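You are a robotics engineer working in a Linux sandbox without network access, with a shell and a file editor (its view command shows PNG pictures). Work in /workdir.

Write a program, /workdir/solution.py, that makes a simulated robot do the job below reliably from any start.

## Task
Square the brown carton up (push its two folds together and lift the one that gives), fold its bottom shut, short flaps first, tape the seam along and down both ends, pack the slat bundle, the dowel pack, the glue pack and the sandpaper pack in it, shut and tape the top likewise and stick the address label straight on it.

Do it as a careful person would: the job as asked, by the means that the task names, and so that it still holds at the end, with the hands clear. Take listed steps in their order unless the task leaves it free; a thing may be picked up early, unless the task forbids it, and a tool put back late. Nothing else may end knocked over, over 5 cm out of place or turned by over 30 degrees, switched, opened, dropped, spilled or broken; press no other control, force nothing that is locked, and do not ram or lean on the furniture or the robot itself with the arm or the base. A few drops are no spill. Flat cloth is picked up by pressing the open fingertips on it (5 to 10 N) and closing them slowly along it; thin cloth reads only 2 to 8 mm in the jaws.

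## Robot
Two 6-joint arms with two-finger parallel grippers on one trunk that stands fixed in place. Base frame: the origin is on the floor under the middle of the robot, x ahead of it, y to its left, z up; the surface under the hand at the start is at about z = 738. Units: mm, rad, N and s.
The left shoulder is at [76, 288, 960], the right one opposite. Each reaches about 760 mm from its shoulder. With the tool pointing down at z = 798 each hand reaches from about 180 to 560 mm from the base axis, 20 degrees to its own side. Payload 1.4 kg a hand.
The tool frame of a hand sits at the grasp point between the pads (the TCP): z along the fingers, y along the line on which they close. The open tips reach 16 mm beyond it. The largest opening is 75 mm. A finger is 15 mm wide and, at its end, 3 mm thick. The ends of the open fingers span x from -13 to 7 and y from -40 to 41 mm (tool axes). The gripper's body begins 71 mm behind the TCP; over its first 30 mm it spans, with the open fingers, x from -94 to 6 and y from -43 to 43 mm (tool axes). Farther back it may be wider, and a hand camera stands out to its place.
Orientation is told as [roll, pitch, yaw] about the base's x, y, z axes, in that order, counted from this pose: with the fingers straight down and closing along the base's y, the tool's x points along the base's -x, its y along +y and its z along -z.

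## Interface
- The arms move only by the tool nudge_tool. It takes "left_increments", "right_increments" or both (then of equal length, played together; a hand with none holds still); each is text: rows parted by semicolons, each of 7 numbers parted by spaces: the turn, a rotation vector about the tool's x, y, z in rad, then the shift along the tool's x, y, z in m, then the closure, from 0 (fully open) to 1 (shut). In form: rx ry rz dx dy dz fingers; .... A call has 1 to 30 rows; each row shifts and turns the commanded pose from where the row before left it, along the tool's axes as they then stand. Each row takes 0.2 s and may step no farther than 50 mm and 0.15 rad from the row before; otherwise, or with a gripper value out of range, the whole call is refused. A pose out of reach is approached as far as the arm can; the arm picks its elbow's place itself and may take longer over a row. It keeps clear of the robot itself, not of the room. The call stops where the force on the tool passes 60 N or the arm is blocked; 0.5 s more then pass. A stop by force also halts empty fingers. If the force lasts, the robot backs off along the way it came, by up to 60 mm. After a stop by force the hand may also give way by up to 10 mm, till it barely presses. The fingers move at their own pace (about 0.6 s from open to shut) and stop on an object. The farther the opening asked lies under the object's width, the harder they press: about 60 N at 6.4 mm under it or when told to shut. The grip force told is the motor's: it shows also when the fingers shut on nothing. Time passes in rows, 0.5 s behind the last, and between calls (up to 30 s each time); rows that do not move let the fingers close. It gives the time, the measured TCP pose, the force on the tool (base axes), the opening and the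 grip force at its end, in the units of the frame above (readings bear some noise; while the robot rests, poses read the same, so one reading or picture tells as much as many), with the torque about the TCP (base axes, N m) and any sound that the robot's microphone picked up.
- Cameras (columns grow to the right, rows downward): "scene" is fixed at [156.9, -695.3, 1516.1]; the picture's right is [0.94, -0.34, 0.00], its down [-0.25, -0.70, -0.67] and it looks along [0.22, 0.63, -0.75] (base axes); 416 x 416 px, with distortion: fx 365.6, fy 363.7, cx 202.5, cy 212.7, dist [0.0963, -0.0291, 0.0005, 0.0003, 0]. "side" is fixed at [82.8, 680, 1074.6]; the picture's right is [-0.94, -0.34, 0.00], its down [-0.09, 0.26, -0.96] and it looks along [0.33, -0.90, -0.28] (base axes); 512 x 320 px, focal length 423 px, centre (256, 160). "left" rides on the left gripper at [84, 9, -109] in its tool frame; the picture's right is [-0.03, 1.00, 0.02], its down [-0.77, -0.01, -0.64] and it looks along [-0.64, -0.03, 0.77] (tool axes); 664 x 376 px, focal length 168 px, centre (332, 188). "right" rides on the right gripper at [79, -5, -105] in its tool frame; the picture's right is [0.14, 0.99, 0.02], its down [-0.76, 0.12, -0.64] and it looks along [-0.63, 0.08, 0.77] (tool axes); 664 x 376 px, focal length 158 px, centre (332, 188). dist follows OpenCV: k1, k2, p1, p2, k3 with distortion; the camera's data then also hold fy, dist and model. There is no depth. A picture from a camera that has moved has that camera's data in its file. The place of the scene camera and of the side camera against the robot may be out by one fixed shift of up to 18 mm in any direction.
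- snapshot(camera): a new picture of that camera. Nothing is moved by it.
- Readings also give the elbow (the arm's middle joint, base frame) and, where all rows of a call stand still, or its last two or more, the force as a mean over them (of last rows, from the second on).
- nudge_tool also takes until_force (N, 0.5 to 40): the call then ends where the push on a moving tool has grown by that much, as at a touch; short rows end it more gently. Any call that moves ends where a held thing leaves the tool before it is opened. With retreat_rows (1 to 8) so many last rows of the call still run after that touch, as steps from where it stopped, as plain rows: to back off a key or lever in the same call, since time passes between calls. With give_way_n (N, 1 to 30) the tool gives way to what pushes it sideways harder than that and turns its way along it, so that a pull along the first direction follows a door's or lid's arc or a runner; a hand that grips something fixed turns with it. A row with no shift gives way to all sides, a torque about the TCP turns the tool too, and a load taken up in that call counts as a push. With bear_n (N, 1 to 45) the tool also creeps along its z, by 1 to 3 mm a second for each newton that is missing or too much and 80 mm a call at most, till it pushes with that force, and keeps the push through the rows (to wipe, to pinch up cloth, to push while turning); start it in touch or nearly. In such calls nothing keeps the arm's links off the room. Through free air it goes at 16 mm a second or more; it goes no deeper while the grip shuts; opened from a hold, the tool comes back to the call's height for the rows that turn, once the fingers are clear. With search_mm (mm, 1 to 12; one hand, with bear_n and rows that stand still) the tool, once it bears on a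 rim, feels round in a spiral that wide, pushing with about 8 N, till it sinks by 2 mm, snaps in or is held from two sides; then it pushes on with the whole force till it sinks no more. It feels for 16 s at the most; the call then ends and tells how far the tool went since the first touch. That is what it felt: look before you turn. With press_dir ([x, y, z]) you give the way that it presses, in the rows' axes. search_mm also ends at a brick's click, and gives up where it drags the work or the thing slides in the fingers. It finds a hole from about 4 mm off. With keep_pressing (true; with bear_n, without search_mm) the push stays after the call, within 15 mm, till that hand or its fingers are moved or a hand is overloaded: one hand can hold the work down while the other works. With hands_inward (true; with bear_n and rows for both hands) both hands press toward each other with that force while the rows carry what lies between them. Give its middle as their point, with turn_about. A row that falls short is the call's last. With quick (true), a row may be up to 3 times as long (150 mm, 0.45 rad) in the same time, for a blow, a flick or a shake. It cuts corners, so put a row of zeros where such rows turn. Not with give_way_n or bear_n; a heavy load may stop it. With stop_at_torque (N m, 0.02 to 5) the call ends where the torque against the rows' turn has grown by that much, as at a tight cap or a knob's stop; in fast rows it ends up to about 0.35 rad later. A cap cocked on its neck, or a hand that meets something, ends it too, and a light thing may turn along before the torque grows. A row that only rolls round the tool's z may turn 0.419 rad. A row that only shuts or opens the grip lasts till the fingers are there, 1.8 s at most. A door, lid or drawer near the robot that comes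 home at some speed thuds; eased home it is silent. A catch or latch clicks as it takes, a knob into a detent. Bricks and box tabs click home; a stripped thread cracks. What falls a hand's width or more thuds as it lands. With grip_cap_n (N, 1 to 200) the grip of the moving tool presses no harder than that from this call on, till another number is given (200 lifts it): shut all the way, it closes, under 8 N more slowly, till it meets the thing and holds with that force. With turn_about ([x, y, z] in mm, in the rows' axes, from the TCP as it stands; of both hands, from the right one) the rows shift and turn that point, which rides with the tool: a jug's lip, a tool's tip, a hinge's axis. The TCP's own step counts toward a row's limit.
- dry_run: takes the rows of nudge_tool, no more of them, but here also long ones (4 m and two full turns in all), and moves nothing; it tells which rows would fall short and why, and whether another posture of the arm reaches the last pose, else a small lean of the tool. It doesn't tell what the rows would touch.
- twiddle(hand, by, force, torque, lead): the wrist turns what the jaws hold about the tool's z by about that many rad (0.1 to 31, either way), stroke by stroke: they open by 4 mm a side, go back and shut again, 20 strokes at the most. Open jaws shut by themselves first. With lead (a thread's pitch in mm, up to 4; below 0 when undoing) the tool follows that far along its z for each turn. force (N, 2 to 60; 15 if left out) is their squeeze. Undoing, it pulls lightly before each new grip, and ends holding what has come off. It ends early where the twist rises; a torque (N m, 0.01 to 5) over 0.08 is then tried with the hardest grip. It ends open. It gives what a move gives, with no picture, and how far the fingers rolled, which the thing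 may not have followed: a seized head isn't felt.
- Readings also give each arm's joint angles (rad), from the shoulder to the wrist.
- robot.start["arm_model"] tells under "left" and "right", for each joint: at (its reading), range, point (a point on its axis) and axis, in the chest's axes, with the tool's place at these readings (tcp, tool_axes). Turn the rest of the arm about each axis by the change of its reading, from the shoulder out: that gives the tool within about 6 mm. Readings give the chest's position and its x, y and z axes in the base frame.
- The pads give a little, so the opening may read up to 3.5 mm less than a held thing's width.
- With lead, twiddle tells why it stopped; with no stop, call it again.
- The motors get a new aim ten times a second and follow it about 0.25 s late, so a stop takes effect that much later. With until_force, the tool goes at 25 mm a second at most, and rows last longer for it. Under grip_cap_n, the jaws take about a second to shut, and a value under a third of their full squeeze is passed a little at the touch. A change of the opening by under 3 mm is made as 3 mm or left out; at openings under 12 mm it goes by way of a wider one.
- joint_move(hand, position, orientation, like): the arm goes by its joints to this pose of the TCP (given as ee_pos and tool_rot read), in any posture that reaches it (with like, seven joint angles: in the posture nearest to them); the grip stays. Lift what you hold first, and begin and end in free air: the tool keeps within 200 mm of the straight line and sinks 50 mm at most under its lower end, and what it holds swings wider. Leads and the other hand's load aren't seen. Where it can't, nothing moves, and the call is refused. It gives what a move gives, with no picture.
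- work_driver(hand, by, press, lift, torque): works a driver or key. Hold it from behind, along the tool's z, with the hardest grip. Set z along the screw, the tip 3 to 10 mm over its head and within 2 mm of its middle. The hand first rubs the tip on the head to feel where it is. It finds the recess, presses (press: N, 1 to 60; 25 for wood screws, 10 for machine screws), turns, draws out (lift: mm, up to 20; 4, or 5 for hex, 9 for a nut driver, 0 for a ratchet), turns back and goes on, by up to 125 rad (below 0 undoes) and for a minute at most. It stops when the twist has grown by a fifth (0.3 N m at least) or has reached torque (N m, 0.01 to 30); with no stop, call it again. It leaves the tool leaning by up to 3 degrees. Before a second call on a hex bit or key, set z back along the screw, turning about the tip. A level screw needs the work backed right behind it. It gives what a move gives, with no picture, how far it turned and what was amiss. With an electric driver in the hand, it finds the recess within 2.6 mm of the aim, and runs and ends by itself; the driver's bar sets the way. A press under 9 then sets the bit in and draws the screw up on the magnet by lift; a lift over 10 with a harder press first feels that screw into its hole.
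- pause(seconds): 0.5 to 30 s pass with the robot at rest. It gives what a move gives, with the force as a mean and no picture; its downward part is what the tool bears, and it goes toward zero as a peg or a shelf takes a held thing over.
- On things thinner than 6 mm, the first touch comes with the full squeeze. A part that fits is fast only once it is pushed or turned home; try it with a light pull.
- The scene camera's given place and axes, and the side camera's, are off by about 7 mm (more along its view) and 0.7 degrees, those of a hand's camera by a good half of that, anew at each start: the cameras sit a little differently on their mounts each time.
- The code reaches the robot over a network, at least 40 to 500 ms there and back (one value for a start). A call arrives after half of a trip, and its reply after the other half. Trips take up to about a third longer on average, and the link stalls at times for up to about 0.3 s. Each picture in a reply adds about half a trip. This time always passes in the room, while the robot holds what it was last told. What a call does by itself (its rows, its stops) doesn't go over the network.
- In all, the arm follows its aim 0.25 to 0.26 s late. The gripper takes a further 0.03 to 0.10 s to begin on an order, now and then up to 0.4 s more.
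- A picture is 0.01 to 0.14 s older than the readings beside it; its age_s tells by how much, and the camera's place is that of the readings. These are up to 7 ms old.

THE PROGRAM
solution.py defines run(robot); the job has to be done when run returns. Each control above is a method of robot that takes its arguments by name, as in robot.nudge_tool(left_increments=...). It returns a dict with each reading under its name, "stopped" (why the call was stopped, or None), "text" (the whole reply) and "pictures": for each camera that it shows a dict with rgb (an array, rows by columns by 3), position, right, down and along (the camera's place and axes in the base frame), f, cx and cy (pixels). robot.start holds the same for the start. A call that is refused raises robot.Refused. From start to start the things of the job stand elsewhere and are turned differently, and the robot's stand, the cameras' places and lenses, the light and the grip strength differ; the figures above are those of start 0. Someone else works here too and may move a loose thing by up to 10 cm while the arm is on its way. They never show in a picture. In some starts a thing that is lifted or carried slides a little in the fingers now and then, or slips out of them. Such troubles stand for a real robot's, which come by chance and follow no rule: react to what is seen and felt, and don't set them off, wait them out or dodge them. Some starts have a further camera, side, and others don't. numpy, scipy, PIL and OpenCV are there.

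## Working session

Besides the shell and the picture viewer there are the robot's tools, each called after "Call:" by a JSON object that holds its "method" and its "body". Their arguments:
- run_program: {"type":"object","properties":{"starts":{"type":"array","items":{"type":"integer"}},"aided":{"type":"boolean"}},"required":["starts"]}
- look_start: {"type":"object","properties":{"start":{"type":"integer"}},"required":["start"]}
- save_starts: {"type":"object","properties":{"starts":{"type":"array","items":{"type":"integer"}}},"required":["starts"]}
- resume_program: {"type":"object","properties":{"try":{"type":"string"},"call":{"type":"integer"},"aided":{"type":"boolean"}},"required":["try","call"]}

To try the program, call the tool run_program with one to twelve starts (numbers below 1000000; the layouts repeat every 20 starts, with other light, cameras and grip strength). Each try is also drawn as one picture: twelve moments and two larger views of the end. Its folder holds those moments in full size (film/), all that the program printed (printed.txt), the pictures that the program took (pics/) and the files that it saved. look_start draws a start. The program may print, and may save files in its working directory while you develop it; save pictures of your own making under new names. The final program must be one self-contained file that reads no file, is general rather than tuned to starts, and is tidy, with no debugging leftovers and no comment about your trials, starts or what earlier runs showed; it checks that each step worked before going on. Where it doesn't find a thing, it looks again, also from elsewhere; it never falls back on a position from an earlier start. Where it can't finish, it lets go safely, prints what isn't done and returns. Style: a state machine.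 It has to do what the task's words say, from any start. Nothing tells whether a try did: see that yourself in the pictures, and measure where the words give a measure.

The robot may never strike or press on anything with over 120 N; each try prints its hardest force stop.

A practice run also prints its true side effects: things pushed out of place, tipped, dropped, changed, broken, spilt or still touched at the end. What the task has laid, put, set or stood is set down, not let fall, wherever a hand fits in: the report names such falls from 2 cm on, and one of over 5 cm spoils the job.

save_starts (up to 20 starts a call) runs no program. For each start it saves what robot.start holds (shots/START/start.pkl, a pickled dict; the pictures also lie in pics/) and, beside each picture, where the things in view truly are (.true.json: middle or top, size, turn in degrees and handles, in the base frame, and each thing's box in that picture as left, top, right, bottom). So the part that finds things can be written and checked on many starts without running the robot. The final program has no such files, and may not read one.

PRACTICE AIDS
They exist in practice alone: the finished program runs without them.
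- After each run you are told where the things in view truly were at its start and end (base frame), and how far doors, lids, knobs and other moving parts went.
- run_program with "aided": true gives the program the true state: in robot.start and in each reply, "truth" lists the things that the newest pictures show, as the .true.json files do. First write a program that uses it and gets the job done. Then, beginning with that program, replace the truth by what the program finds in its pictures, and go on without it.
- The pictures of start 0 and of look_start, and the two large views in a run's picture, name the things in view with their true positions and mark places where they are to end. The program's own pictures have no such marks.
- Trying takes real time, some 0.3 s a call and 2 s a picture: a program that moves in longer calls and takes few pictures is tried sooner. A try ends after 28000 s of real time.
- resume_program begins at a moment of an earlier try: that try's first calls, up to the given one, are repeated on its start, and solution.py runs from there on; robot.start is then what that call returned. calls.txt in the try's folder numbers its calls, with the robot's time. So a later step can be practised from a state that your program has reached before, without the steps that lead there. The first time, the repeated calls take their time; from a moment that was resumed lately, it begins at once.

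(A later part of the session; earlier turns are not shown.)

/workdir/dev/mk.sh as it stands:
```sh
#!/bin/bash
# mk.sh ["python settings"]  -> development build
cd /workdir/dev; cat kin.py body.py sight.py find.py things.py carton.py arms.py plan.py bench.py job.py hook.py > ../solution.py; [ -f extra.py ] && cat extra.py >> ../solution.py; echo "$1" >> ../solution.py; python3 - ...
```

```bash
cd /workdir/dev && cat find.py things.py g2.py
```

```text
# ---------------------------------------------------------------- fitting shapes made of boxes to pictures
def first_hit(eye, rays, poses, halves):
    """How many of its own lengths each ray goes before it meets a box."""
    start = np.einsum("ba,bac->bc", eye - poses[:, :3, 3], poses[:, :3, :3])[:, None]
    slowness = 1 / (rays @ poses[:, :3, :3] + 1e-9)
    middle, span = -start * slowness, halves[:, None] * np.abs(slowness)
    near, far = (middle - span).max(-1), (middle + span).min(-1)
    return np.where((near < far) & (far > 0), near, np.inf).min(0)


def edge_points(halves, spacing):
    """Points along the edges of boxes: the box, the edge's axis and the place in half sizes."""
    rows = np.array([(box, axis, *np.roll(((2 * k + 1) / n - 1, u, v), axis))
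                     for (box, axis), n in np.ndenumerate(np.int32(2 * halves / spacing + 0.5))
                     for k in range(n) for u in (-1, 1) for v in (-1, 1)])
    return rows[:, 0].astype(int), rows[:, 1].astype(int), rows[:, 2:]


def tint(red, yellow, light=0.0):
    """Weights for the logarithms of red, green and blue that tell how much redder, yellower and lighter a colour is."""
    return vec(red, yellow - red, -yellow) + light / 3


OFFSETS = np.arange(-16, 17)
VIEW_PLAY = 2.0                         # mm by which a view may be out of place


def bell(shifts, width):
    return np.exp(-0.5 * ((OFFSETS - np.reshape(shifts, (-1, 1))) / width) ** 2) / (math.sqrt(2 * math.pi) * width)


class Trace(NamedTuple):
    """The pieces of a shape's edges that a view shows, and the odds that each lies so many paces across its way."""
    pieces: np.ndarray
    across: np.ndarray = np.zeros((0, 3))
    weight: np.ndarray = np.zeros(0)
    odds: np.ndarray = np.zeros((0, len(OFFSETS)))


class Shape:
    """Boxes whose poses and half sizes follow from rows of values. Its tint sets it off from what lies behind it."""

    def __init__(self, boxes, example, tint, spacing, inner_edges):
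        self.boxes, self.tint, self.spacing, self.inner_edges = boxes, np.float32(tint), spacing, inner_edges
        self.box, self.axis, self.place = edge_points(boxes(np.array([example]))[1][0], spacing)

    def build(self, rows):
        """For each row, the boxes' poses and half sizes and the middles of the pieces of their edges."""
        poses, halves = self.boxes(np.array(rows))
        own = poses[:, self.box]
        return poses, halves, np.einsum("npab,npb->npa", own[..., :3, :3], self.place * halves[:, self.box]) + own[..., :3, 3]

    def trace(self, view, poses, halves, points, pace):
        eye = view.pose[:3, 3]
        hit = lambda places: first_hit(eye, places - eye, poses, halves)
        ways = poses[self.box, :3, self.axis]
        distance = np.linalg.norm(points - eye, axis=1, keepdims=True)
        across = np.cross((points - eye) / distance, ways)
        weight = np.linalg.norm(across, axis=1, keepdims=True)
        across /= weight
        pieces = np.flatnonzero(view.shows(view.project(points)))
        pieces = pieces[hit(points[pieces]) > 0.998]
        rim = sum(s * np.isfinite(hit(points[pieces] + 4 * s * across[pieces])) for s in (1, -1))
        if not self.inner_edges:
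            outer = (rim != 0) & np.isinf(hit(points[pieces] - rim[:, None] * across[pieces]))
            pieces, rim = pieces[outer], rim[outer]
        if not len(pieces):
            return Trace(pieces)
        points, ways, distance, across, weight = (a[pieces] for a in (points, ways, distance, across, weight))
        middle, sights, rim = view.project(points)[:, None], (points - eye) / distance, rim[:, None]
        along, aside = (view.project(points + way)[:, None] - middle for way in (ways, across))
        pixels = middle + np.float32(pace * np.arange(-18, 19))[:, None] * aside
        colours = sum(view.colours(pixels + k * self.spacing / 4.6 * along) for k in range(-2, 3)) / 5
        grey, tint = colours.mean(-1), colours @ self.tint
        edge = (np.tanh(4 * np.abs(grey[:, 3:-1] - grey[:, 1:-3]))
                + np.tanh(rim * (tint[:, 4:] + tint[:, 3:-1] - tint[:, 1:-3] - tint[:, :-4]))).clip(0) ** 2
        missing = np.where(rim, 0.2, 0.6)
        # Pieces that lie over one another in the picture share their weight.
        overlap = ((1 - np.abs(across @ sights.T) * distance / 9).clip(0) * (across @ across.T) ** 8
                   * (1 - cdist(sights, sights) * distance / (self.spacing * weight + 1)).clip(0))
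        return Trace(pieces, across, weight[:, 0] / overlap.sum(1), missing + (1 - missing) * edge / (edge.mean(1, keepdims=True) + 0.01))

    def evidence(self, rows, views, slack=2.5):
        """How strongly the views speak for each row, with edges that may be off by slack mm, and how many pieces they show."""
        pace, totals = slack / 2, []
        for parts in zip(*self.build(rows)):
            traces = [self.trace(view, *parts, pace) for view in views]
            totals.append(np.sum([(t.weight @ np.log(t.odds @ bell(0, 2)[0]), t.weight.sum()) for t in traces], 0))
        return np.transpose(totals)

    def settle(self, values, spread, views, paces=(3, 1.7, 1)):
        """Draws the edges onto those in the views, and gives the values that do so."""
        count = len(values)
        values, spread, x = np.array(values), np.array(spread), np.zeros(count + 3 * len(views))
        for pace in paces:
            poses, halves, points = self.build(values + spread * (x[:count] + 0.01 * np.eye(count + 1, count, -1)))
            traces = [self.trace(view, poses[0], halves[0], points[0], pace) for view in views]
            slopes = np.vstack([np.c_[np.einsum("kpa,pa->pk", points[1:, t.pieces] - points[0, t.pieces], t.across) / 0.01,
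                                      np.kron(own, VIEW_PLAY * t.across)] for t, own in zip(traces, np.eye(len(views)))]) / pace
            odds, weight, first = np.vstack([t.odds for t in traces]), 0.4 * np.hstack([t.weight for t in traces]), x.copy()
            for width in np.geomspace(3.5, 1.6, 10):
                shifts = slopes @ (x - first)
                shares, misses = (odds - 0.1) * bell(shifts, width), (OFFSETS - shifts[:, None]) / width
                total = shares.sum(1) + 0.1
                pull = (shares * misses).sum(1) / total
                firmness = np.clip(1 + pull ** 2 - ((shares * misses ** 2).sum(1) + 0.1) / total, 0.25, 1)
                x += np.linalg.solve(slopes.T * (weight * firmness) @ slopes / width ** 2 + np.eye(len(x)), slopes.T @ (weight * pull) / width - x)
        return values + spread * x[:count]


MAP_STEP = 4.0
MAP = np.stack(np.meshgrid(np.arange(-160, 1040, MAP_STEP), np.arange(-880, 800, MAP_STEP), [0.0], indexing="ij"), -1)[:, :, 0]


def colour_map(views, height):
    """The colours on a level plane, mostly from the views that look down most steeply, and where any view sees it."""
    total, weights, points = 0.0, 0.0, MAP + (0, 0, height)
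    for view in views:
        pixels = view.project(points)
        weight = view.shows(pixels) * ((view.pose[2, 3] - height) ** 2 / ((points - view.pose[:3, 3]) ** 2).sum(-1)) ** 4
        total, weights = total + weight[..., None] * view.colours(pixels), weights + weight
    return np.float32(total / (weights[..., None] + 1e-12)), weights > 1e-5


def covered(points, boxes, margin=0.0):
    """Which points lie over or under one of these boxes."""
    inside = np.zeros(points.shape[:-1], bool)
    for pose, half in boxes:
        level = about(2, yaw_of(pose))[:3, :2]
        inside |= (np.abs((points - pose[:3, 3]) @ level) < half @ np.abs(pose[:3, :3].T @ level) + margin).all(-1)
    return inside


def spots(boxes, image, valid, allowed, yaws):
    """Where (x, y, yaw) the plan of some boxes stands out from what lies round it, and by how much; the best first."""
    size = int(max(np.linalg.norm(np.abs(pose[:2, 3]) + half[:2]) for pose, half in boxes) / MAP_STEP) + 8
    patch = MAP[:2 * size + 1, :2 * size + 1] - MAP[size, size]
    layers, scores = np.float32(np.dstack([image * valid, image * image * valid, valid])), []
    for yaw in yaws:
        turned, parts = [(about(2, yaw) @ pose, half) for pose, half in boxes], []
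        for kernel in (covered(patch, turned, -2), covered(patch, turned, 20) & ~covered(patch, turned, 4)):
            first, second, share = cv2.split(cv2.filter2D(layers, -1, np.float32(kernel / kernel.sum()), borderType=cv2.BORDER_CONSTANT))
            share = np.maximum(share, 1e-3)
            parts.append((first / share, np.sqrt(np.abs(second / share - (first / share) ** 2)), share))
        (inside, uneven, inside_share), (ring, _, ring_share) = parts
        scores.append(np.where(allowed & (inside_share > 0.5) & (ring_share > 0.3), (inside - ring - 0.5 * uneven) * inside_share, -1))
    score, best = np.max(scores, 0), np.argmax(scores, 0)
    least = max(0.5 * score.max(), 0.03)
    while score.max() > least:
        at = np.unravel_index(score.argmax(), score.shape)
        yield (*MAP[at][:2], yaws[best[at]], score[at])
        score[np.linalg.norm(MAP - MAP[at], axis=-1) < 45] = -1


# ---------------------------------------------------------------- the table and the things on it
TABLE_HALF = vec(372, 675, 50)
PACKS = ("slat bundle", "sandpaper pack", "glue pack", "dowel pack")
KINDS = {  # half sizes, the share by which they vary, and pairs of tints that may set its top and its rim off from the table
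    "tape gun": ((153, 62, 29), 0, [(tint(1, 0.2), tint(1.4, 2.2))]),
    "flat carton": ((205, 135.5, 5.5), 0, [(tint(*hue, 0.3), 4 * tint(*hue)) for hue in ((-0.2, 1), (0.6, 0.8), (1, 0), (0.6, -0.8))]),
    "label": ((57, 38, 38), 0, [(tint(0, 0, 0.6), tint(0.2, 0.4, 1.2))]),
    "leaflet": ((30, 210, 1), 0, [(tint(-1, -1.4, 0.6), tint(-0.7, -0.3, 2))]),
    "dowel pack": ((42, 23.5, 16), 0.04, [(tint(-2, 0), tint(-5, 1))]),
    "sandpaper pack": ((49.5, 25.5, 12), 0.04, [(tint(1.2, 1, 0.2), tint(2, 2, 0.3))]),
    "slat bundle": ((100, 22.5, 11.5), 0.01, [(tint(-0.2, -0.2, 1), tint(0.4, 0))]),
    "glue pack": ((54.5, 20, 17), 0.04, [(tint(-1, -1.4, 0.6), tint(-4, -5)), (tint(-1.4, 0, 0.6), tint(-5, 2))]),
}
GUN_HANDLE = (placed(-91, -17.5, 0), vec(60, 11, 15))
# How the gun rests on the table after none to three quarter turns about its length.
SIDES = placed(0, 0, vec(0, 17, -2, 20)) @ about(1, -np.radians((0, 6.6, 5, 21.4))) @ about(0, np.radians((0, 90, 180, 270)))
LEAFLET = (placed(65, 0, 131) @ about(1, rad(35.5)), vec(2, 210, 163))
LEAFLET_FOOT = (placed(-17, 0, 0), vec(14, 215, 1))
LABEL = (placed(0, 0, 38), vec(57, 38, 0.2))
FEEDER = (placed(27, 0, 0), vec(59, 60, 37))
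LOOKS = {"tape gun": [GUN_HANDLE] + [(placed(35, 9, 0, rad(30 * k)), vec(52.5, 14.2, 24)) for k in range(6)],
         "leaflet": [LEAFLET], "label": [LABEL]}
BULK = {"tape gun": [GUN_HANDLE, (placed(35, 9, 0), vec(50, 50, 29)), (placed(112, -28, 0, rad(-30)), vec(48, 22, 29))],
        "leaflet": [(placed(90, 0, 0), vec(120, 235, 3)), LEAFLET], "label": [(placed(14, 0, 0), vec(74, 64, 41))]}


def side_of(pose):
    return round(2 * math.atan2(pose[2, 1], pose[2, 2]) / math.pi) % 4


def find_table(views, height):
    """The table as a box. Its edges are lines at its height on which the views agree."""
    slopes, count = 0.0, 1.0
    for view in views:
        pixels = view.project(MAP + (0, 0, height))
        seen = cv2.erode(np.uint8(view.shows(pixels)), np.ones((7, 7)))[..., None, None]
        slopes, count = slopes + seen * np.stack(np.gradient(cv2.GaussianBlur(view.colours(pixels), (0, 0), 1.5), axis=(0, 1)), -1), count + seen

    def best_place(yaw):
        axes = about(2, yaw)[:2, :2]
        steep = np.linalg.norm(slopes.reshape(-1, 3, 2) @ axes, axis=1)
        votes, places = np.maximum(steep - 2 * steep[:, ::-1], 0) / (steep.sum(1, keepdims=True) + 0.02), MAP[..., :2].reshape(-1, 2) @ axes
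        score, middle = 0.0, []
        for axis, middles in enumerate((np.arange(380, 720, 4), np.arange(-300, 200, 4))):
            counts, bins = np.histogram(places[:, axis], 600, (-1200, 1200), weights=votes[:, axis])
            lines = np.convolve(counts, (-1, -1, -1, -1, 0, 1, 2, 2, 2, 1, 0, -1, -1, -1, -1), "same")
            both = sum(np.interp(middles + s * TABLE_HALF[axis], bins[1:] - 2, lines) for s in (1, -1))
            score, middle = score + both.max(), middle + [middles[both.argmax()]]
        return score, *(axes @ middle), height, yaw

    guesses = [place[1:] for place in sorted(map(best_place, np.radians(range(-45, 46))))[-12:]]
    top = Shape(lambda rows: (placed(*rows.T)[:, None], np.tile(TABLE_HALF * (1, 1, 0.01), (len(rows), 1, 1))), guesses[0], (0, 0, 0), 40, False)
    rows = [top.settle(guess, (15, 15, 0, 0.02), views, (5, 2.5)) for guess in guesses]
    return placed(*rows[top.evidence(rows, views, 6.0)[0].argmax()]) @ placed(0, 0, -TABLE_HALF[2])


class Thing:
    """Something that stands on the table; its pose is that of its middle. The label's is half way up its feeder."""

    def __init__(self, name):
        self.name, self.half, self.tint = name, vec(*KINDS[name][0]), KINDS[name][2][0][1]
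        self.pose, self.home, self.clarity = None, None, 0.0

    def boxes(self, pose=None):
        pose = self.pose if pose is None else pose
        return [Solid(pose @ part, half) for part, half in BULK.get(self.name, [(np.eye(4), self.half)])]

    def looks(self, rows, side):
        """Its boxes for rows of x, y, the table's height, yaw and scale."""
        poses = placed(rows[:, 0], rows[:, 1], rows[:, 2] + rows[:, 4] * self.half[2], rows[:, 3])[:, None]
        parts, halves = map(np.array, zip(*LOOKS.get(self.name, [(np.eye(4), self.half)])))
        return poses @ SIDES[side] @ parts, rows[:, None, 4:] * halves

    def fit(self, views, height, x, y, yaw, side=0):
        """Fits its shape near a place, and at first sight its size too; gives its pose, half sizes and how well it fits."""
        size, guess = self.half.max(), (x, y, height, yaw, 1)
        shape = Shape(lambda rows: self.looks(rows, side), guess, self.tint, 10 if size < 200 else 16, self.name in PACKS)
        spread = 8 + size / 12, 8 + size / 12, 1.5, 0.03 + 10 / size, 0 if self.clarity else KINDS[self.name][1]
        values = shape.settle(guess, spread, views, (4.5, 3, 2, 1.4, 1))
        x, y, _, yaw, scale = values
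        total, seen = shape.evidence([values], views, 3.0)[:, 0]
        return placed(x, y, height + scale * self.half[2], yaw) @ SIDES[side], scale * self.half, total / (seen + 8) * (abs(scale - 1) < 0.12)

    def search(self, views, table, others, allowed, yaws):
        """Looks for it on a map of the table and fits its shape where it may be."""
        height = table[2, 3] + TABLE_HALF[2]
        colours, seen = colour_map(views, height + self.half[2] * (2 if self.name == "label" else 1.3))
        valid = seen & covered(MAP, [(table, TABLE_HALF)], -4) & ~covered(MAP, others, 8)
        plans, found = [{"tape gun": LOOKS["tape gun"], "leaflet": [LEAFLET_FOOT]}.get(self.name, [(np.eye(4), self.half)])], []
        if self.name == "tape gun" and self.home is not None:
            plans += [[(resting @ GUN_HANDLE[0], GUN_HANDLE[1])] for resting in SIDES[1:]]
        for (top_tint, self.tint), (side, plan) in itertools.product(KINDS[self.name][2], enumerate(plans)):
            for *place, contrast in itertools.islice(spots(plan, colours @ top_tint, valid, allowed, yaws), 5):
                pose, _, fit = self.fit(views, height, *place, side)
                if not covered(pose[:3, 3], others):
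                    found.append((fit * (contrast if len(plans) == 1 else 1), self.tint, pose))
        if not found:
            return None, self.half, 0.0
        NOTE.append(found)
        _, self.tint, pose = max(found, key=lambda f: f[0])
        return self.fit(views, height, *pose[:2, 3], yaw_of(pose), side_of(pose))
from lk import *
from multiprocessing import Pool
def one(r):
    cv2.setNumThreads(1); job=load(r); out=[]; gun=job.things['tape gun']; gun.home=gun.pose
    L=[l for l in looks(r) if l.get('name')=='tape gun' and l['truth']]
    for l in [l for l in L if not l['truth']['tilt']][:3]+[l for l in L if l['truth']['tilt']][:8]:
        t=l['truth']; gun.pose=l['prior']@placed(0 if t['tilt'] else 80,0,0); t0=time.process_time(); ok=Job.see_thing(job,gun,views(l),{1:130,2:130,4:250,6:700}[len(l['views'])])
        F=[f for f in NOTE if isinstance(f,list)]; best=[max([f[0] for f in F[-1] if side_of(f[2])==k],default=0) for k in range(4)] if F else []
        out.append('%d v%d tilt%d %s side%d e%s %s %s %.0fs'%(l['call'],len(l['views']),t['tilt'],ok,side_of(gun.pose),np.r_[gun.pose[:2,3]-t['centre'][:2],np.degrees(wrap(yaw_of(gun.pose)-rad(t['yaw'])))],NOTE[-1][4:8],100*np.array(best),time.process_time()-t0)); NOTE.clear()
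    print(r,*out,sep='\n')
if __name__=='__main__': Pool(2).map(one,sys.argv[1:] or ['073_start118','071_start86','071_start95'],1)
```

```bash
cd /workdir/dev && cat arms.py plan.py carton.py
```

```text
# ---------------------------------------------------------------- moving the arms
TIP = vec(-3, 0, 16)                    # the end of the shut fingers, in tool axes
CAMERA = frame((82, 0, -107), aim((-0.64, 0, 0.77), EY))
WIDEST = 75.0


class Trouble(Exception):
    """A step didn't work."""


class Moved(Trouble):
    """A thing isn't where it was when the step was planned."""


class Arms:
    """Both arms. Poses are true ones: the errors of the motors' readings are taken out here."""

    def __init__(self, robot):
        self.robot, self.reading = robot, robot.start
        self.errors = {h: 0 * ERROR_SPREAD for h in HANDS}
        self.opening = {h: WIDEST for h in HANDS}
        self.carried = {h: NO_BALLS for h in HANDS}
        self.weight = {h: (0.0, TIP) for h in HANDS}
        self.command = {h: self.read_pose(h) for h in HANDS}
        self.aimed = {h: self.pose(h) for h in HANDS}
        self.rests = {h: math.inf for h in HANDS}

    def read_pose(self, hand):
        return frame(self.reading[hand + "_ee_pos"], Rotation.from_euler("xyz", self.reading[hand + "_tool_rot"]).as_matrix() @ DOWN)

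    def read_joints(self, hand):
        return np.delete(self.reading[hand + "_joint angles"], 2)

    def joints(self, hand):
        q = self.read_joints(hand)
        strain = np.clip(q - joints_for(hand, self.command[hand])[0], -0.5, 0.5)
        return q + sag(q) + self.errors[hand][:6] + JOINT_FLEX * JOINT_STIFFNESS * strain

    def pose(self, hand):
        return shifted(tool_pose(hand, self.joints(hand)), self.errors[hand][12:])

    def tip(self, hand):
        return apply(self.pose(hand), TIP)

    def width(self, hand):
        return self.reading[hand + "_gripper_width"]

    def force(self, hand):
        return vec(*self.reading[hand + "_force"])

    def balls(self, hand):
        return arm_balls(hand, self.joints(hand), self.width(hand), self.carried[hand]) + (*self.errors[hand][12:], 0)

    def motor_pose(self, hand, T):
        """What the motors are told so that the loaded arm comes to a true pose."""
        q = joints_for(hand, shifted(T, -self.errors[hand][12:]))[0]
        weight, centre = self.weight[hand]
        if weight:
            q = q + jacobian(hand, q, centre)[2] * weight * (1 / JOINT_STIFFNESS + JOINT_FLEX)
        return tool_pose(hand, within_limits(hand, q - sag(q) - self.errors[hand][:6]))

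    def move(self, paths, step=30.0, rows=1):
        """Moves the hands together through their poses, by at most step mm in a row."""
        paths = {h: np.reshape(path, (-1, 4, 4)) for h, path in paths.items()}
        tracks = {h: [self.command[h]] for h in paths}
        for i in range(max(map(len, paths.values()))):
            legs = {h: (tracks[h][-1], self.motor_pose(h, path[min(i, len(path) - 1)])) for h, path in paths.items()}
            changes = [inverse(A) @ B for A, B in legs.values()]
            n = math.ceil(max([rows] + [np.linalg.norm(D[:3, 3]) / step for D in changes]
                              + [np.linalg.norm(to_rotvec(D[:3, :3])) / 0.13 for D in changes]))
            for h, (A, B) in legs.items():
                tracks[h] += [blend(A, B, (k + 1) / n) for k in range(n)]
        self.aimed.update({h: path[-1] for h, path in paths.items()})
        for first in range(0, len(tracks[h]) - 1, 30):
            self.play({h: track[first:first + 31] for h, track in tracks.items()})

    def play(self, tracks, **settings):
        rows = {}
        for h, track in tracks.items():
            changes = [inverse(A) @ B for A, B in zip(track, track[1:])]
            rows[h + "_increments"] = ";".join(" ".join(f"{v:.7f}" for v in (
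                *to_rotvec(D[:3, :3]), *D[:3, 3] / 1000, 1 - self.opening[h] / WIDEST)) for D in changes)
        try:
            self.reading = self.robot.nudge_tool(**rows, **settings)
        except self.robot.Refused as refusal:
            raise Trouble(f"the move is refused: {refusal}") from refusal
        stopped, short_row = self.reading["stopped"], re.search(r"out of reach.*?(\d+)", self.reading["text"])
        for h, track in tracks.items():
            self.command[h] = track[:int(short_row[1]) + 1][-1] if short_row else self.read_pose(h) if stopped else track[-1]
        if stopped or short_row:
            for h in tracks:
                self.aimed[h], self.rests[h] = self.pose(h), 1
            raise Trouble(f"the move ended early: {stopped or 'out of reach'}")

    def grip(self, hand, opening, force=200):
        if opening != self.opening[hand]:
            self.opening[hand] = opening
            self.play({hand: [self.command[hand]] * 3}, grip_cap_n=force)

    def wait(self, seconds):
        self.reading = self.robot.pause(seconds=seconds)

    def route(self, hand, goal, boxes, alone=False):
        """Poses that lead to a goal, clear of the boxes and of the other arm; None if there is no way."""
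        other = self.balls(OTHER[hand])

        def gap(q):
            balls = arm_balls(hand, q, self.width(hand), self.carried[hand])
            return np.min([gap_to_self(hand, balls), gap_between(balls, other) + (1000 if alone else -10), gap_to_boxes(balls, boxes)], 0)

        ends = joints_for(hand, self.aimed[hand])[0], joints_for(hand, goal)[0]
        path = find_path(*ends, gap, 35.0) or find_path(*ends, gap, 20.0)
        if path is None:
            return None
        way = np.r_[0, np.cumsum(np.abs(np.diff(path, axis=0) * (1.4, 1.4, 1.2, 1, 1, 1)).max(1) + 1e-9)]
        shares = np.linspace(0, way[-1], int(way[-1] / 0.085) + 2)[1:]
        return [tool_pose(hand, q) for q in np.column_stack([np.interp(shares, way, angles) for angles in np.transpose(path)])]

    def travel(self, hand, goal, boxes):
        """Goes through free air. After a move that ended early the command is in doubt, and the next places of rest tell it."""
        path = self.route(hand, goal, boxes)
        if not path:
            raise Trouble(f"the {hand} arm finds no free way")
        self.move({hand: path}, step=45)
        if self.rests[hand] < 15 and not self.weight[hand][0] and np.linalg.norm(self.force(hand)) < 4:
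            self.rests[hand] += 0.7
            self.command[hand] = blend(self.command[hand], self.read_pose(hand), 1 / self.rests[hand])
            self.move({hand: goal})
        if np.linalg.norm(self.tip(hand) - apply(goal, TIP)) > 30:
            raise Trouble(f"the {hand} arm met something on its way")

    def look(self, hand):
        picture = self.robot.snapshot(camera=hand)["pictures"][hand]
        view = View(hand, picture, self.read_pose(hand), {h: self.joints(h) - self.errors[h][:6] for h in HANDS},
                    {h: self.width(h) for h in HANDS})
        return view.place(self.errors, self.carried)


# ---------------------------------------------------------------- choosing how to hold the hands
TURNS = np.array([turn(EZ, heading) @ turn(EY, -rad(tilt)) @ DOWN @ turn(EZ, rad(roll)) for tilt in range(0, 100, 10)
                  for heading in np.linspace(0, 2 * math.pi, max(1, int(30 * math.sin(rad(tilt)))), endpoint=False)
                  for roll in range(0, 360, 15)])
AMPLE, ENOUGH = 25.0, 8.0               # ratings: hundredths of a rad from the joints' limits, or mm of room


class Options(NamedTuple):
    """Ways for one hand to go through the stages of a move."""
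    poses: np.ndarray                   # (ways, stages, 4, 4)
    opening: float = 0.0                # or one for each stage
    carried: np.ndarray = NO_BALLS
    touching: int = 2                   # so many of a finger's balls, from its tip on, may touch table and carton
    liking: np.ndarray = 0.0


def tips_at(points, turns, tip=TIP):
    """Tool poses that put the fingertips at each of the points, with each of the turns."""
    return frame(np.asarray(points, float) - (turns @ tip[..., None]).swapaxes(-1, -2), turns[..., None, :, :])


def rate(hand, options, scenes):
    """How much room each way leaves; scenes holds the boxes that stand about at each stage."""
    q, margin = joints_for(hand, options.poses)
    score = np.minimum(100 * margin.min(1), AMPLE)
    tips = [len(options.carried) + first + k for first in (0, len(FINGER_BALLS)) for k in range(options.touching)]
    for stage, (boxes, opening) in enumerate(zip(scenes, np.broadcast_to(options.opening, len(scenes)))):
        alive = np.flatnonzero(score > 0)
        if len(alive):
            balls = arm_balls(hand, q[alive, stage], opening, options.carried)
            gap = np.minimum(gap_to_boxes(np.delete(balls, tips, 1), boxes, 10.0),
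                             gap_to_boxes(balls, [box for box in boxes if isinstance(box, Solid)], 10.0))
            score[alive] = np.min([score[alive], gap_to_self(hand, balls) / 2 + 6, 2 * gap + ENOUGH], 0)
    return score + (score >= ENOUGH) * (3 * np.minimum(margin.min(1), 0.6) + options.liking - np.min(options.liking))


def sweep(hand, options, ways):
    """The arm's balls in these ways: (stages, ways, balls, 4)."""
    return np.array([arm_balls(hand, q, np.max(options.opening), options.carried)
                     for q in joints_for(hand, options.poses[ways])[0].swapaxes(0, 1)])


def choose(options, scenes):
    """The best way for each of one or two hands that work at once, and the rating of that choice."""
    scores = {h: rate(h, o, scenes) for h, o in options.items()}
    best = min(s.max() for s in scores.values()), {h: s.argmax() for h, s in scores.items()}
    if len(options) == 1 or best[0] < ENOUGH:
        return best
    rng, found = np.random.default_rng(0), []
    ways = {h: np.argsort(-s - 12 * rng.random(len(s)) * (s >= ENOUGH))[:min(150, (s >= ENOUGH).sum())] for h, s in scores.items()}
    balls = {h: sweep(h, options[h], ways[h]) for h in HANDS}
    for attempt in range(4):
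        now = {h: rng.integers(len(ways[h])) if attempt else scores[h][ways[h]].argmax() for h in HANDS}
        for h in (HANDS * 2)[attempt % 2:][:3]:
            other = OTHER[h]
            gap = np.min([gap_between(a, b[now[other], None]) for a, b in zip(balls[h], balls[other])], 0) - 10
            own, others = scores[h][ways[h]], scores[other][ways[other][now[other]]]
            least = np.minimum(gap, np.minimum(own, others))
            merit = np.minimum(least, AMPLE) + 0.05 * np.minimum(gap, 50) + 0.2 * (own + others)
            now[h] = merit.argmax()
        found.append((merit.max(), least[now[h]], {h: ways[h][now[h]] for h in HANDS}))
    return max(found, key=lambda f: f[0])[1:]


def viewpoints(target, distances, count=4000):
    """Tool poses from which the hand's camera sees a target past the fingers."""
    rng = np.random.default_rng(0)
    spread = lambda low, high: np.radians(rng.uniform(low, high, count))
    return (frame(target) @ about(2, spread(0, 360)) @ about(1, spread(115, 160)) @ placed(0, 0, -rng.uniform(*distances, count))
            @ about(2, spread(0, 360)) @ about(0, spread(-24, -14)) @ about(1, spread(-28, 28)) @ inverse(CAMERA))


# ---------------------------------------------------------------- the carton
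SQUARE = math.pi / 2
REACH_OF_WALL, HINGE_HEIGHT, FLAP, TOP = (122.0, 87.0), (46.5, 50.5), 86.0, 52.5


class Carton(NamedTuple):
    """Its x runs along the seam and its z toward the end in work. That end points up, or sideways at a square pitch.

    The sides are numbered round z from +x, so 0 and 2 bear the short flaps. A flap's angle grows as it is folded in."""
    x: float
    y: float
    floor: float
    yaw: float
    pitch: float = 0.0
    shear: float = 0.0
    flap0: float = 0.0
    flap1: float = 0.0
    flap2: float = 0.0
    flap3: float = 0.0
    other_flaps: float = 0.0

    def angle(self, side):
        return self[6 + side]

    def is_shut(self):
        return min(self.flap1, self.flap3) > rad(80)

    def folded(self, sides, angle):
        return self._replace(**{f"flap{side}": angle for side in sides})

    def moved(self, place):
        return self._replace(x=place[..., 0, 3], y=place[..., 1, 3], yaw=yaw_of(place))

    def place(self):
        return placed(self.x, self.y, self.floor, self.yaw)

    def lowest_edge(self):
        """How far the edge that it is tipped over lies beside its middle and under it."""
        aside, under = REACH_OF_WALL[1] * np.cos(self.shear) + 2, TOP + (FLAP - 2) * np.cos(self.other_flaps)
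        return under * np.sin(self.pitch) - aside * np.cos(self.pitch), aside * np.sin(self.pitch) + under * np.cos(self.pitch)

    def foot(self):
        return placed(0, self.lowest_edge()[0], 0)

    def off_the_trunk(self):
        (trunk, half), rim = TRUNK[0], apply(self.pose(), [(x, -89, z) for x in (-124, 124) for z in range(-50, 141, 10)])
        front, _, top = trunk[:3, 3] + half + 14
        return self._replace(x=self.x + np.minimum(front - rim[:, 0], 2 * (top - rim[:, 2]) + 20).max(initial=0))

    def pose(self):
        return placed(self.x, self.y, self.floor + self.lowest_edge()[1], self.yaw) @ about(0, self.pitch)

    def hinge(self, side, angle=0.0):
        """The pose of a flap at this angle: x out of its outer face, z from the middle of the hinge to its edge."""
        reach, height = REACH_OF_WALL[side % 2], HINGE_HEIGHT[side % 2]
        wall = (placed(reach * np.sin(self.shear), reach * np.cos(self.shear), height, SQUARE) if side % 2
                else placed(reach, 0, height, -self.shear))
        return self.pose() @ about(2, math.pi * (side // 2)) @ wall @ about(1, -angle)

    def boxes(self, without=()):
        boxes = []
        for side in range(4):
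            hinge, width, height = self.hinge(side), REACH_OF_WALL[1 - side % 2], HINGE_HEIGHT[side % 2]
            flap = vec(2, width - 4, FLAP / 2)
            boxes += [(hinge @ placed(0, 0, -height), vec(2, width, height)),
                      (hinge @ placed(0, 0, -2 * height) @ about(1, self.other_flaps) @ placed(0, 0, -FLAP / 2), flap)]
            if side not in without:
                boxes.append((hinge @ about(1, -self.angle(side)) @ placed(0, 0, FLAP / 2), flap))
        return boxes

    def leeway(self, reach):
        """How far each of its values may be off, if its place may be off by reach mm."""
        shear = 0.02 if self.other_flaps else min(reach / 90, 0.4) if self.pitch else 0.06
        flaps = 0.0 if self.is_shut() else 0.03 if self.shear > rad(30) else 0.14
        return vec(reach, reach, 1.5, reach / 200, 0, shear, *[flaps] * 4, 0)

    def fit(self, views, reach, tries):
        """The carton near this one that fits the views best, and how well. With tries, its place and flaps are searched for."""
        rng, shape = np.random.default_rng(0), CARTON_SHAPE

        def best(rows, lead):
            """The first row, which is the expected one, unless the views speak for another by more than its lead."""
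            return Carton(*rows[np.argmax(shape.evidence(rows, views, 3.0)[0] + lead * np.eye(len(rows))[0])])._replace(floor=self.floor)

        starts = self + self.leeway(reach) * rng.normal(size=(tries, len(self))) * (np.arange(len(self)) < 6)
        if self.pitch and not self.other_flaps:
            starts[::2, 5] = np.radians(rng.uniform(0, 88, len(starts[::2])))
        carton = best([shape.settle(self, self.leeway(10), views)] + [shape.settle(start, self.leeway(40), views, (9, 6, 3.5, 2)) for start in starts], 2)
        for side in () if not tries or carton.shear > rad(30) else (1,) if self.pitch else (1, 3, 0, 2):
            if side % 2 or max(carton.flap1, carton.flap3) < rad(15):
                carton = best([carton] + [carton.folded([side], rad(angle)) for angle in range(*((-42, 95) if side % 2 else (-12, 115)), 6)], 12)
        carton = Carton(*shape.settle(carton, self.leeway(10), views, (1.7, 1)))
        own = [shape.evidence([shape.settle(carton, 4.0 * (np.arange(len(self)) < 3), [view], (2, 1))], [view]) for view in views]
        total, seen = np.sum(own, 0)[:, 0]
        return carton._replace(floor=self.floor), total / (seen + 8)


def carton_panels(rows):
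    poses, halves = zip(*Carton(*rows.T).boxes())
    return np.stack(poses, 1), np.tile(halves, (len(rows), 1, 1))


CARTON_SHAPE = Shape(carton_panels, Carton(0, 0, 0, 0), tint(5.7, 3.5), 16, True)
```

```bash
cd /workdir/dev && cat hook.py | cut -c1-260; cat fake.py dbg.py | cut -c1-240
```

```text
# ================= development harness
import re, pickle, time, traceback, sys, os
np.set_printoptions(precision=0, suppress=True, linewidth=200, floatmode='fixed', formatter={'float':lambda v:'%.0f'%v})
_out=open('out.txt','w')
def LOG(*a): _out.write(' '.join(map(str,a))+'\n'); _out.flush()
def show(c): return 'C(%.0f %.0f y%.0f p%.0f s%.0f|%.0f %.0f %.0f %.0f)'%(c.x,c.y,*np.degrees(c[3:10]))
def xyy(T): return '(%.0f %.0f y%.0f)'%(T[0,3],T[1,3],np.degrees(yaw_of(T)))
def dsc(R): z=R[:3,2]; return 'az%.0f tilt%.0f cam%s'%(np.degrees(math.atan2(z[1],z[0])),np.degrees(math.acos(np.clip(-z[2],-1,1))),R[:3,0]*10)
class Proxy:
    def __init__(s,r): s.r=r; s.n=0; s.start=r.start; s.Refused=r.Refused; s.truth={}; s.fresh={}; s.t=0
    def take(s,r):
        s.n+=1; s.t=r.get('time',s.t); return r
    def snapshot(s,**k):
        r=s.take(s.r.snapshot(**k)); t={t['name'].replace('brown carton ',''):t for t in r.get('truth') or []}; s.truth.update(t); s.fresh.update(t); return r
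    def nudge_tool(s,**k):
        r=s.take(s.r.nudge_tool(**k)); s.fresh={}
        extra=[l for l in r['text'].split('\n') if l and not l.startswith(('stops so','time','left_','right_','chest')) and 'joints allow' not in l]
        if extra: LOG('   >>',s.n,*[e[:150] for e in extra])
        return r
    def pause(s,**k): s.fresh={}; return s.take(s.r.pause(**k))
def true_carton(t,prior,top):
    A=[];B=[]; a=[v for v in (t.get('left wall',{}).get('now'),t.get('right wall',{}).get('now'),180-t['back wall']['now'] if 'back wall' in t else None) if v is not None]
    if not a: return None
    s,c=math.sin(rad(a[0])),math.cos(rad(a[0])); W=dict(front=(87*s,87*c,50.5),back=(-87*s,-87*c,50.5),left=(0,122,46.5),right=(0,-122,46.5))
    for n,(px,py,h) in W.items():
        for e,sg in(('top',1),('bottom',-1)):
            k='%s %s flap'%(n,e)
            if k in t: A.append([px,py,sg*h]); B.append(t[k]['pivot'])
        k=n+' wall' if n!='front' else 'brown carton'
        if k in t: A.append([px,py,0]); B.append(t[k]['centre'])
    A=np.array(A,float);B=np.array(B,float)
    if len(A)<3 or np.linalg.svd(A-A.mean(0))[1][1]<20: return None
    R=Rotation.align_vectors(B-B.mean(0),A-A.mean(0))[0].as_matrix(); p=B.mean(0)-R@A.mean(0)
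    RP[0]=frame(p,R); top=top and R[2,2]>-.7; z=R[:,2]*(1 if top else -1); x=R[:,1]; lying=abs(z[2])<.7
    x=x*np.sign(np.cross(z,x)[2] if lying else x[:2]@(math.cos(prior.yaw),math.sin(prior.yaw))); M=np.column_stack([x,np.cross(z,x),z]).T@R
    b=M@(*W['back'][:2],0); fl=list(prior[6:10]); miss=[]
    for n,w in W.items():
        d=M@(*w[:2],0); side=(0 if d[0]>0 else 2) if n in('left','right') else (1 if d[1]>0 else 3); k='%s %s flap'%(n,'top' if top else 'bottom')
        if k in t: fl[side]=rad(t[k]['now'])
        else: miss.append(side)
    tilt=np.degrees(max(abs(x[2]),abs(z[2]) if lying else math.acos(np.clip(z[2],-1,1))))
    other=[round(v['now']) for k,v in t.items() if ('bottom' if top else 'top')+' flap' in k and abs(v['now']-90*top)>6]
    return Carton(p[0],p[1],prior.floor,math.atan2(x[1],x[0]),SQUARE*lying,math.atan(b[0]/b[1]),*fl,SQUARE*top),miss,('TILT %.0f '%tilt if tilt>4 else '')+('other %s'%other if other else '')
class Dev(Job):
    looks=[]
    def truth(s):
        r=s.arms.robot; return true_carton(r.fresh,s.carton,bool(s.carton.other_flaps))
    def see_carton(s,views,*a,**k):
        r=s.arms.robot; who=sys._getframe(1).f_code.co_name; prior=s.carton
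        if FAKE: return True
        t=s.truth()
        if t is None and r.truth: r.snapshot(camera='scene'); t=s.truth()
        if SAVE: Dev.looks.append(dict(call=r.n,who=who,state=s.state,prior=tuple(prior),truth=t and tuple(t[0]),miss=t and t[1],note=t and t[2],views=[dict(v.__dict__,image=cv2.imencode('.png',np.uint8(np.exp(v.image)-7.5))[1],free=np.packbits(v.free)) for v 
        if TRUE_CARTON:
            ok=t is not None
            if ok: s.carton=t[0]
            LOG('  ',r.n,who,show(s.carton),*(t[1:] if ok else ['NONE']))
        else:
            ok=Job.see_carton(s,views,*a,**k); bad=False
            if t:
                d=np.array(s.carton)-t[0]; d[3]=wrap(d[3],math.pi); d[[6+i for i in t[1]]]=0
                if max(t[0].flap1,t[0].flap3)>.3: d[[6,8]]=0
                bad=np.hypot(*d[:2])>9 or np.abs(d[3:6]).max()>.07 or np.abs(d[6:10]).max()>.2 and s.state!='tape' or 'TILT' in t[2]
            LOG('  ',r.n,who,show(s.carton),NOTE.pop(),*([] if ok else ['!! FAILED']),*(['!! true',show(t[0]),t[2]] if bad else []))
        return ok
    def see_thing(s,thing,views,reach):
        if FAKE: return True
        b=thing.pose; ok=Job.see_thing(s,thing,views,reach); t=s.arms.robot.fresh.get({'tape gun':'red tape gun','label':'address label'}.get(thing.name,thing.name))
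        if SAVE: Dev.looks.append(dict(call=s.arms.robot.n,who='thing',name=thing.name,prior=b,half=thing.half,truth=t,views=[dict(v.__dict__,image=cv2.imencode('.png',np.uint8(np.exp(v.image)-7.5))[1],free=np.packbits(v.free)) for v in views]))
        LOG('  ',s.arms.robot.n,'see',thing.name[:5],len(views),ok,xyy(thing.pose),'d%.0f'%apart(b,thing.pose),*(['err',np.r_[thing.pose[:2,3]-t['centre'][:2],np.degrees(wrap(yaw_of(thing.pose)-rad(t['yaw']),SQUARE))]] if t else []),NOTE.pop()); NOTE.clear(); 
    def see_label(s,views,near): return near if FAKE else Job.see_label(s,views,near)
    def plan(s,options,scenes,purpose):
        t=time.process_time(); ways=Job.plan(s,options,scenes,purpose)
        LOG('  ',s.arms.robot.n,'plan',purpose,'%.0f'%LAST[0],*['%s %s'%(h[0],dsc(options[h].poses[w,1])) for h,w in ways.items()]); return ways
    def choose_places(s):
        f=FAKE and '/tmp/fake/%d/places.pkl'%s.arms.robot.r.layout
        if f and os.path.exists(f): s.places=pickle.load(open(f,'rb')); return s.clear_space
        r=Job.choose_places(s)
        if f: pickle.dump(s.places,open(f,'wb'))
        return r
    def take_stock(s,views):
        if not FAKE:
            try: Job.take_stock(s,views)
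            finally: Dev.looks.append(dict(call=s.arms.robot.n,who='survey',truth=dict(s.arms.robot.truth),floor=s.floor,table=s.table,views=[dict(v.__dict__,image=cv2.imencode('.png',np.uint8(np.exp(v.image)-7.5))[1],free=np.packbits(v.free)) for v in views])
            T=s.arms.robot.truth; LOG('   found',*['%s %.0f/%.2f'%(n[:4],np.linalg.norm(t.pose[:2,3]-T[k]['centre'][:2]),t.clarity) for n,t in s.things.items() for k in [{'tape gun':'red tape gun','label':'address label'}.get(n,n)] if k in T],'floor err %.1f'%
        F=pickle.load(open('/workdir/dev/found.pkl','rb')); N=s.arms.robot.r.layout; s.table,th=F[N%20]; s.floor=s.table[2,3]+50; rng=np.random.default_rng(N)
        D=np.eye(4) if N<20 else placed(*rng.uniform(-4,4,2),0) if N<1000 else placed(400+rng.uniform(-25,25),rng.uniform(-40,40),0,rad(rng.uniform(-8,8)))@placed(-400,0,0); s.table=D@s.table
        for n,(p,h) in th.items():
            k=s.things[n]=Thing(n); k.pose,k.half=D@p,h
            if N>=20 and n in PACKS[1:]: k.half=vec(*KINDS[n][0])*rng.uniform(.95,1.07); k.pose[2,3]=s.floor+k.half[2]
        s.carton=s.last_seen=Carton(0,0,s.floor,0,SQUARE,rad(88)).moved(s.things.pop('flat carton').pose)
def why(hand,T,boxes,opening=0,carried=NO_BALLS,other=None):
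    q,m=joints_for(hand,T); b=arm_balls(hand,q,opening,carried); g=np.array([gap_to_box(b,*x)[0] for x in boxes]); i,j=np.unravel_index(g.argmin(),g.shape)
    LOG('     why',hand,T[:3,3],dsc(T),'q',np.round(q,2).tolist(),'m %.2f self %.0f box %d ball %d gap %.0f'%(m,gap_to_self(hand,b)[0],i,j-len(carried),g.min()),'' if other is None else 'other %.0f'%gap_between(b,other)[0])
_moves=open('moves.txt','w'); _play=Arms.play; FLOOR=[0]
def play(s,tracks,**k):
    try: _play(s,tracks,**k)
    finally: _moves.write('%d '%s.robot.n+' | '.join('%s %s e%s F%s w%.0f'%(h[0],s.tip(h)-FLOOR[0]*EZ,s.tip(h)-apply(s.aimed[h],TIP),vec(*s.reading[h+'_force']),s.width(h)) for h in HANDS if h in tracks or np.linalg.norm(s.reading[h+'_force'])>4)+'\n'); _moves
Arms.play=play
_route=Arms.route
def route(s,h,g,b,alone=False):
    p=_route(s,h,g,b,alone)
    if not p:
        for T in (s.aimed[h],g): why(h,T,b,s.width(h),s.carried[h],s.balls(OTHER[h]))
    return p
Arms.route=route
NOTE=[]; RP=[0]; LAST=[0]; _choose=choose
def choose(*a):
    r=_choose(*a); LAST[0]=r[0]; return r
def dump(job):
    d=dict(job.__dict__); d['arms']={k:v for k,v in job.arms.__dict__.items() if k not in('robot','look')}; d['things']={n:t.__dict__ for n,t in job.things.items()}; d['packed']=[t.name for t in job.packed]; d['carton']=job.carton and tuple(job.carton); d['hel
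    return pickle.dumps(d)
def PEEK(job,*cams):
    if FAKE: return
    r=job.arms.robot
    for c in cams or ('scene',):
        try: r.snapshot(camera=c)
        except r.Refused: r.snapshot(camera='scene')
    t=job.truth(); LOG('     peek',r.n,*(['axis %.0f'%np.degrees(math.acos(np.clip(-RP[0][2,2],-1,1)))] if t else []),*([show(t[0]),t[2]] if t else []),*[job.arms.tip(h)-(0,0,job.floor) for h in HANDS],*([{k:v for k,v in r.fresh.get('address label',{}).items()
def pack_views(views): return [dict(v.__dict__,image=cv2.imencode('.png',np.uint8(np.exp(v.image)-7.5))[1],free=np.packbits(v.free)) for v in views]
def TRUE_LABEL(job,near,views):
    r=job.arms.robot; t=r.fresh.get('address label'); Dev.looks.append(dict(call=r.n,who='label',near=near,truth=t,views=pack_views(views)))
    return t and 'true %s tilt %d'%(xyy(inverse(near)@placed(*t['centre'],yaw_of(near)+wrap(rad(t['yaw']+90)-yaw_of(near),math.pi))),t['tilt'])
def TROUBLE(job,n,e):
    LOG('TROUBLE',job.arms.robot.n,n,e,'%.0f'%LAST[0],'>'.join(f.name for f in traceback.extract_tb(e.__traceback__)[2:]))
    if job.carton and not isinstance(e,Moved): PEEK(job)
def run(robot):
    global FAKE
    FAKE=type(robot).__name__=='Fake'; r=Proxy(robot); states={}; Dev.looks=[]
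    if RESUME:
        d=pickle.loads(pickle.load(open(RESUME[0]+'/states.pkl','rb'))[RESUME[1]]); r.start=d['arms']['reading']; job=Dev(r); a=job.arms; a.__dict__.update(d.pop('arms')); job.__dict__.update(d); r.n=RESUME[1]
        job.things={n:Thing(n) for n in d['things']}
        for n,t in job.things.items(): t.__dict__.update(d['things'][n])
        job.packed=[job.things[n] for n in d['packed']]; job.carton=job.last_seen=Carton(*d['carton']); job.setbacks.clear(); job.visits.clear(); state=getattr(job,RESUME[2] or job.state)
        if FAKE: robot.T=dict(a.command); robot.start.update(a.reading)
    else: job=Dev(r); state=job.survey
    if FAKE: robot.job=job; job.arms.look=lambda h:type('V',(),dict(pose=job.arms.pose(h)@CAMERA,hand=h,project=lambda p:p,colours=lambda p:p,shows=lambda p:p[...,0]<0))
    try:
        while state:
            FLOOR[0]=job.floor; n=job.state=state.__name__
            if n!='recover': states.setdefault(r.n,dump(job))
            LOG('==',n,'call',r.n,'t %.0f cpu %.0f'%(r.t,time.process_time()))
            if n==STOP[0] and job.strips>=STOP[1] or max(job.setbacks.values(),default=0)>=TROUBLES or job.visits[n]>(30 if n in("stand_up","recover") else 15): LOG('STOP',n); break
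            state=job.advance(state)
            if FAKE and os.environ.get('PACKS') and state==job.fold_short:
                job.carton=job.carton._replace(other_flaps=SQUARE,shear=0.); state=None if job.packed else job.pack
            if n=='choose_places': LOG('   floor %.1f'%job.floor,show(job.carton),*[k+xyy(T) for k,T in job.places.items()])
        else: LOG('DONE')
    except Exception: LOG('CRASH',traceback.format_exc()[-900:])
    pickle.dump(states,open('states.pkl','wb'))
    if SAVE and not FAKE: pickle.dump(Dev.looks,open('looks.pkl','wb'))
RESUME=None; STOP=('',0); TROUBLES=3; TRUE_CARTON=False; SAVE=True
"""kinematic stand-in: fake.py LAYOUT...  -> /tmp/fake/N/out.txt"""
import os; os.environ['OMP_NUM_THREADS']=os.environ['OPENBLAS_NUM_THREADS']='1'
import sys,pickle,importlib.util
sys.path.insert(0,'/workdir/dev')
from kin import *
from multiprocessing import Pool
class Fake:
    class Refused(Exception): pass
    def __init__(s,i):
        s.layout=i; s.start=pickle.load(open(f'/workdir/shots/{i%20}/start.pkl','rb')); s.start.pop('pictures')
        s.T={h:frame(s.start[h+'_ee_pos'],Rotation.from_euler('xyz',s.start[h+'_tool_rot']).as_matrix()@DOWN) for h in HANDS}
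    def rep(s,text=''):
        r=dict(s.start); r['text']=text
        for h in HANDS:
            q=joints_for(h,s.T[h])[0]; w,c=s.job.arms.weight[h]
            if w: q=q-jacobian(h,q-jacobian(h,q,c)[2]*w/JOINT_STIFFNESS,c)[2]*w/JOINT_STIFFNESS
            T=tool_pose(h,q); r[h+'_ee_pos']=list(T[:3,3]); r[h+'_tool_rot']=list(Rotation.from_matrix(T[:3,:3]@DOWN).as_euler('xyz')); r[h+'_joint angles']=list(np.insert(q,2,0))
        return r
    def nudge_tool(s,**k):
        text=''; f=sys._getframe(); L={}
        while f: L[f.f_code.co_name]=f.f_locals; f=f.f_back
        for h in HANDS:
            for row in (k.get(h+'_increments') or '').split(';'):
                if row:
                    v=np.array(row.split(),float); s.T[h]=s.T[h]@frame(v[3:6]*1000,from_rotvec(v[:3])); q,m=joints_for(h,s.T[h])
                    assert np.linalg.norm(v[3:6])<.05 and np.linalg.norm(v[:3])<.15 and 0<=v[6]<=1
                    if m<.025: text='!! limit %s %s'%(h,np.round(q,2).tolist())
                    if 'grip' in L: s.start[h+'_gripper_width']=max(75*(1-v[6]),s.job.width_of(L['pick']['thing']) if 'pick' in L else 2.6 if 'pinch' in L else 0)
        r=s.rep(text)
        if 'raise_to' in L: r['right_force']=[0,-9,0]; r.update({k:v for k,v in s.last.items() if k.startswith('left')})
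        s.last=r; return r
    def pause(s,seconds): return s.rep()
def one(i):
    d='/tmp/fake/%d'%i; os.makedirs(d,exist_ok=True); os.chdir(d); cv2.setNumThreads(1)
    sp=importlib.util.spec_from_file_location('sol','/workdir/solution.py'); m=importlib.util.module_from_spec(sp); sp.loader.exec_module(m); m.TROUBLES=1
    lean=m.leaning; m.print=lambda *a:None
    def leaning(h,T,*a,**k):
        q,mg=joints_for(h,lean(h,T,*a,**k))
        if mg<.02 and sys._getframe(2).f_code.co_name!='raise_to': m.LOG('!! limit',h,np.round(q,2).tolist())
        return T
    m.leaning=leaning
    m.run(Fake(i)); t=open('out.txt').read(); L=t.split('\n')
    print(i,[l for l in L if l.startswith('==')][-1],'lim',t.count('!!'),[l.strip()[-110:] for l in L[-7:] if l.strip(' ~^')] if 'CRASH' in t else L[-2][:170],flush=True)
if __name__=='__main__': Pool(2,maxtasksperchild=1).map(one,[int(a) for a in sys.argv[1:]] or range(20),1)
"""load a saved state: job=load(dir,call=None) with a Fake robot"""
import os; os.environ['OMP_NUM_THREADS']=os.environ['OPENBLAS_NUM_THREADS']='1'
import sys; sys.path.insert(0,'/workdir'); sys.path.insert(0,'/workdir/dev'); os.makedirs('/tmp/dbg',exist_ok=True); os.chdir('/tmp/dbg')
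import solution as S, fake
from solution import *
S.FAKE=True; S.LOG=print
def load(d,call=None):
    lay=int(re.findall(r'\d+',str(d))[-1])%20
    d='/tmp/fake/%d'%d if isinstance(d,int) else '/workdir/runs/'+d
    st=pickle.load(open(d+'/states.pkl','rb')); d=pickle.loads(st[call or max(st)]); robot=fake.Fake(lay); r=Proxy(robot)
    r.start=d['arms']['reading']; job=Dev(r); a=job.arms; a.__dict__.update(d.pop('arms')); job.__dict__.update(d)
    job.things={n:Thing(n) for n in d['things']}
    for n,t in job.things.items(): t.__dict__.update(d['things'][n])
    job.packed=[job.things[n] for n in d['packed']]; job.carton=job.last_seen=Carton(*d['carton']); robot.T=dict(a.command); robot.start.update(a.reading); robot.job=job
    a.look=lambda h:type('V',(),dict(pose=a.pose(h)@CAMERA,hand=h))
    return job
```

```bash
cd /workdir/dev && ./mk.sh "" && time python3 g2.py
```

```text
071_start86
422 v2 tilt0 True side0 e[2 1 -1] 0.87 [87 -3 49 -6] 5s
425 v1 tilt0 True side0 e[3 1 -0] 0.70 [71 42 15 22] 5s
437 v2 tilt0 True side0 e[0 2 -0] 0.93 [93 34 34 26] 5s
462 v2 tilt90 True side3 e[-3 0 -1] 0.67 [19 34 11 67] 6s
468 v4 tilt90 True side3 e[-1 1 -1] 0.70 [-0 35 -7 70] 6s
475 v6 tilt90 True side3 e[-2 1 -1] 0.73 [-23 38 -7 73] 7s
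489 v2 tilt90 True side3 e[-2 2 -1] 0.71 [-9 39 -8 71] 5s
496 v4 tilt90 True side3 e[-3 1 -1] 0.71 [-5 36 -16 71] 6s
502 v6 tilt90 True side3 e[-3 2 -1] 0.71 [-5 38 -11 71] 6s
516 v2 tilt90 True side3 e[-2 2 -1] 0.73 [-9 40 -8 74] 5s
523 v4 tilt90 True side3 e[-2 2 -1] 0.74 [-8 36 -15 74] 6s
073_start118
407 v2 tilt0 True side0 e[-0 -1 -1] 0.77 [77 5 35 -16] 5s
410 v1 tilt0 True side0 e[2 -2 0] 0.75 [74 53 46 47] 5s
422 v2 tilt0 True side0 e[-0 -2 0] 0.82 [82 19 31 16] 5s
469 v2 tilt176 True side2 e[-2 -3 -1] 0.44 [-27 16 44 -5] 5s
477 v4 tilt175 False side0 e[-26 81 -34] 0.39 [-14 4 39 -15] 6s
497 v2 tilt175 False side0 e[-15 90 -32] 0.29 [-5 -20 29 -4] 5s
504 v4 tilt175 False side0 e[-10 94 -31] 0.36 [-31 -11 36 -28] 6s
525 v2 tilt176 False side0 e[0 102 -29] 0.41 [-19 -32 41 -26] 5s
532 v4 tilt174 False side0 e[7 106 -29] 0.43 [-22 -13 43 -27] 6s
071_start95
338 v2 tilt0 True side0 e[-1 2 -1] 0.77 [77 3 39 -19] 5s
342 v1 tilt0 True side0 e[-1 -3 -1] 0.85 [85 28 -12 35] 5s
412 v2 tilt0 True side0 e[-1 -1 -1] 0.87 [87 14 27 11] 5s
861 v4 tilt176 True side2 e[-2 -3 0] 0.55 [25 18 55 6] 6s
866 v6 tilt176 False side0 e[-24 -198 -173] 0.42 [4 4 42 -12] 6s
896 v2 tilt176 False side0 e[-24 -198 -173] -0.0 [-4 -4 -17 -4] 5s
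900 v4 tilt176 False side0 e[-24 -198 -173] 0.44 [22 -8 44 -4] 6s
919 v4 tilt176 False side0 e[-24 -198 -173] 0.44 [19 7 45 -5] 6s
923 v6 tilt176 False side0 e[-24 -198 -173] 0.32 [-0 -3 32 -8] 6s
real	1m41.747s
user	2m40.998s
sys	0m0.971s
```

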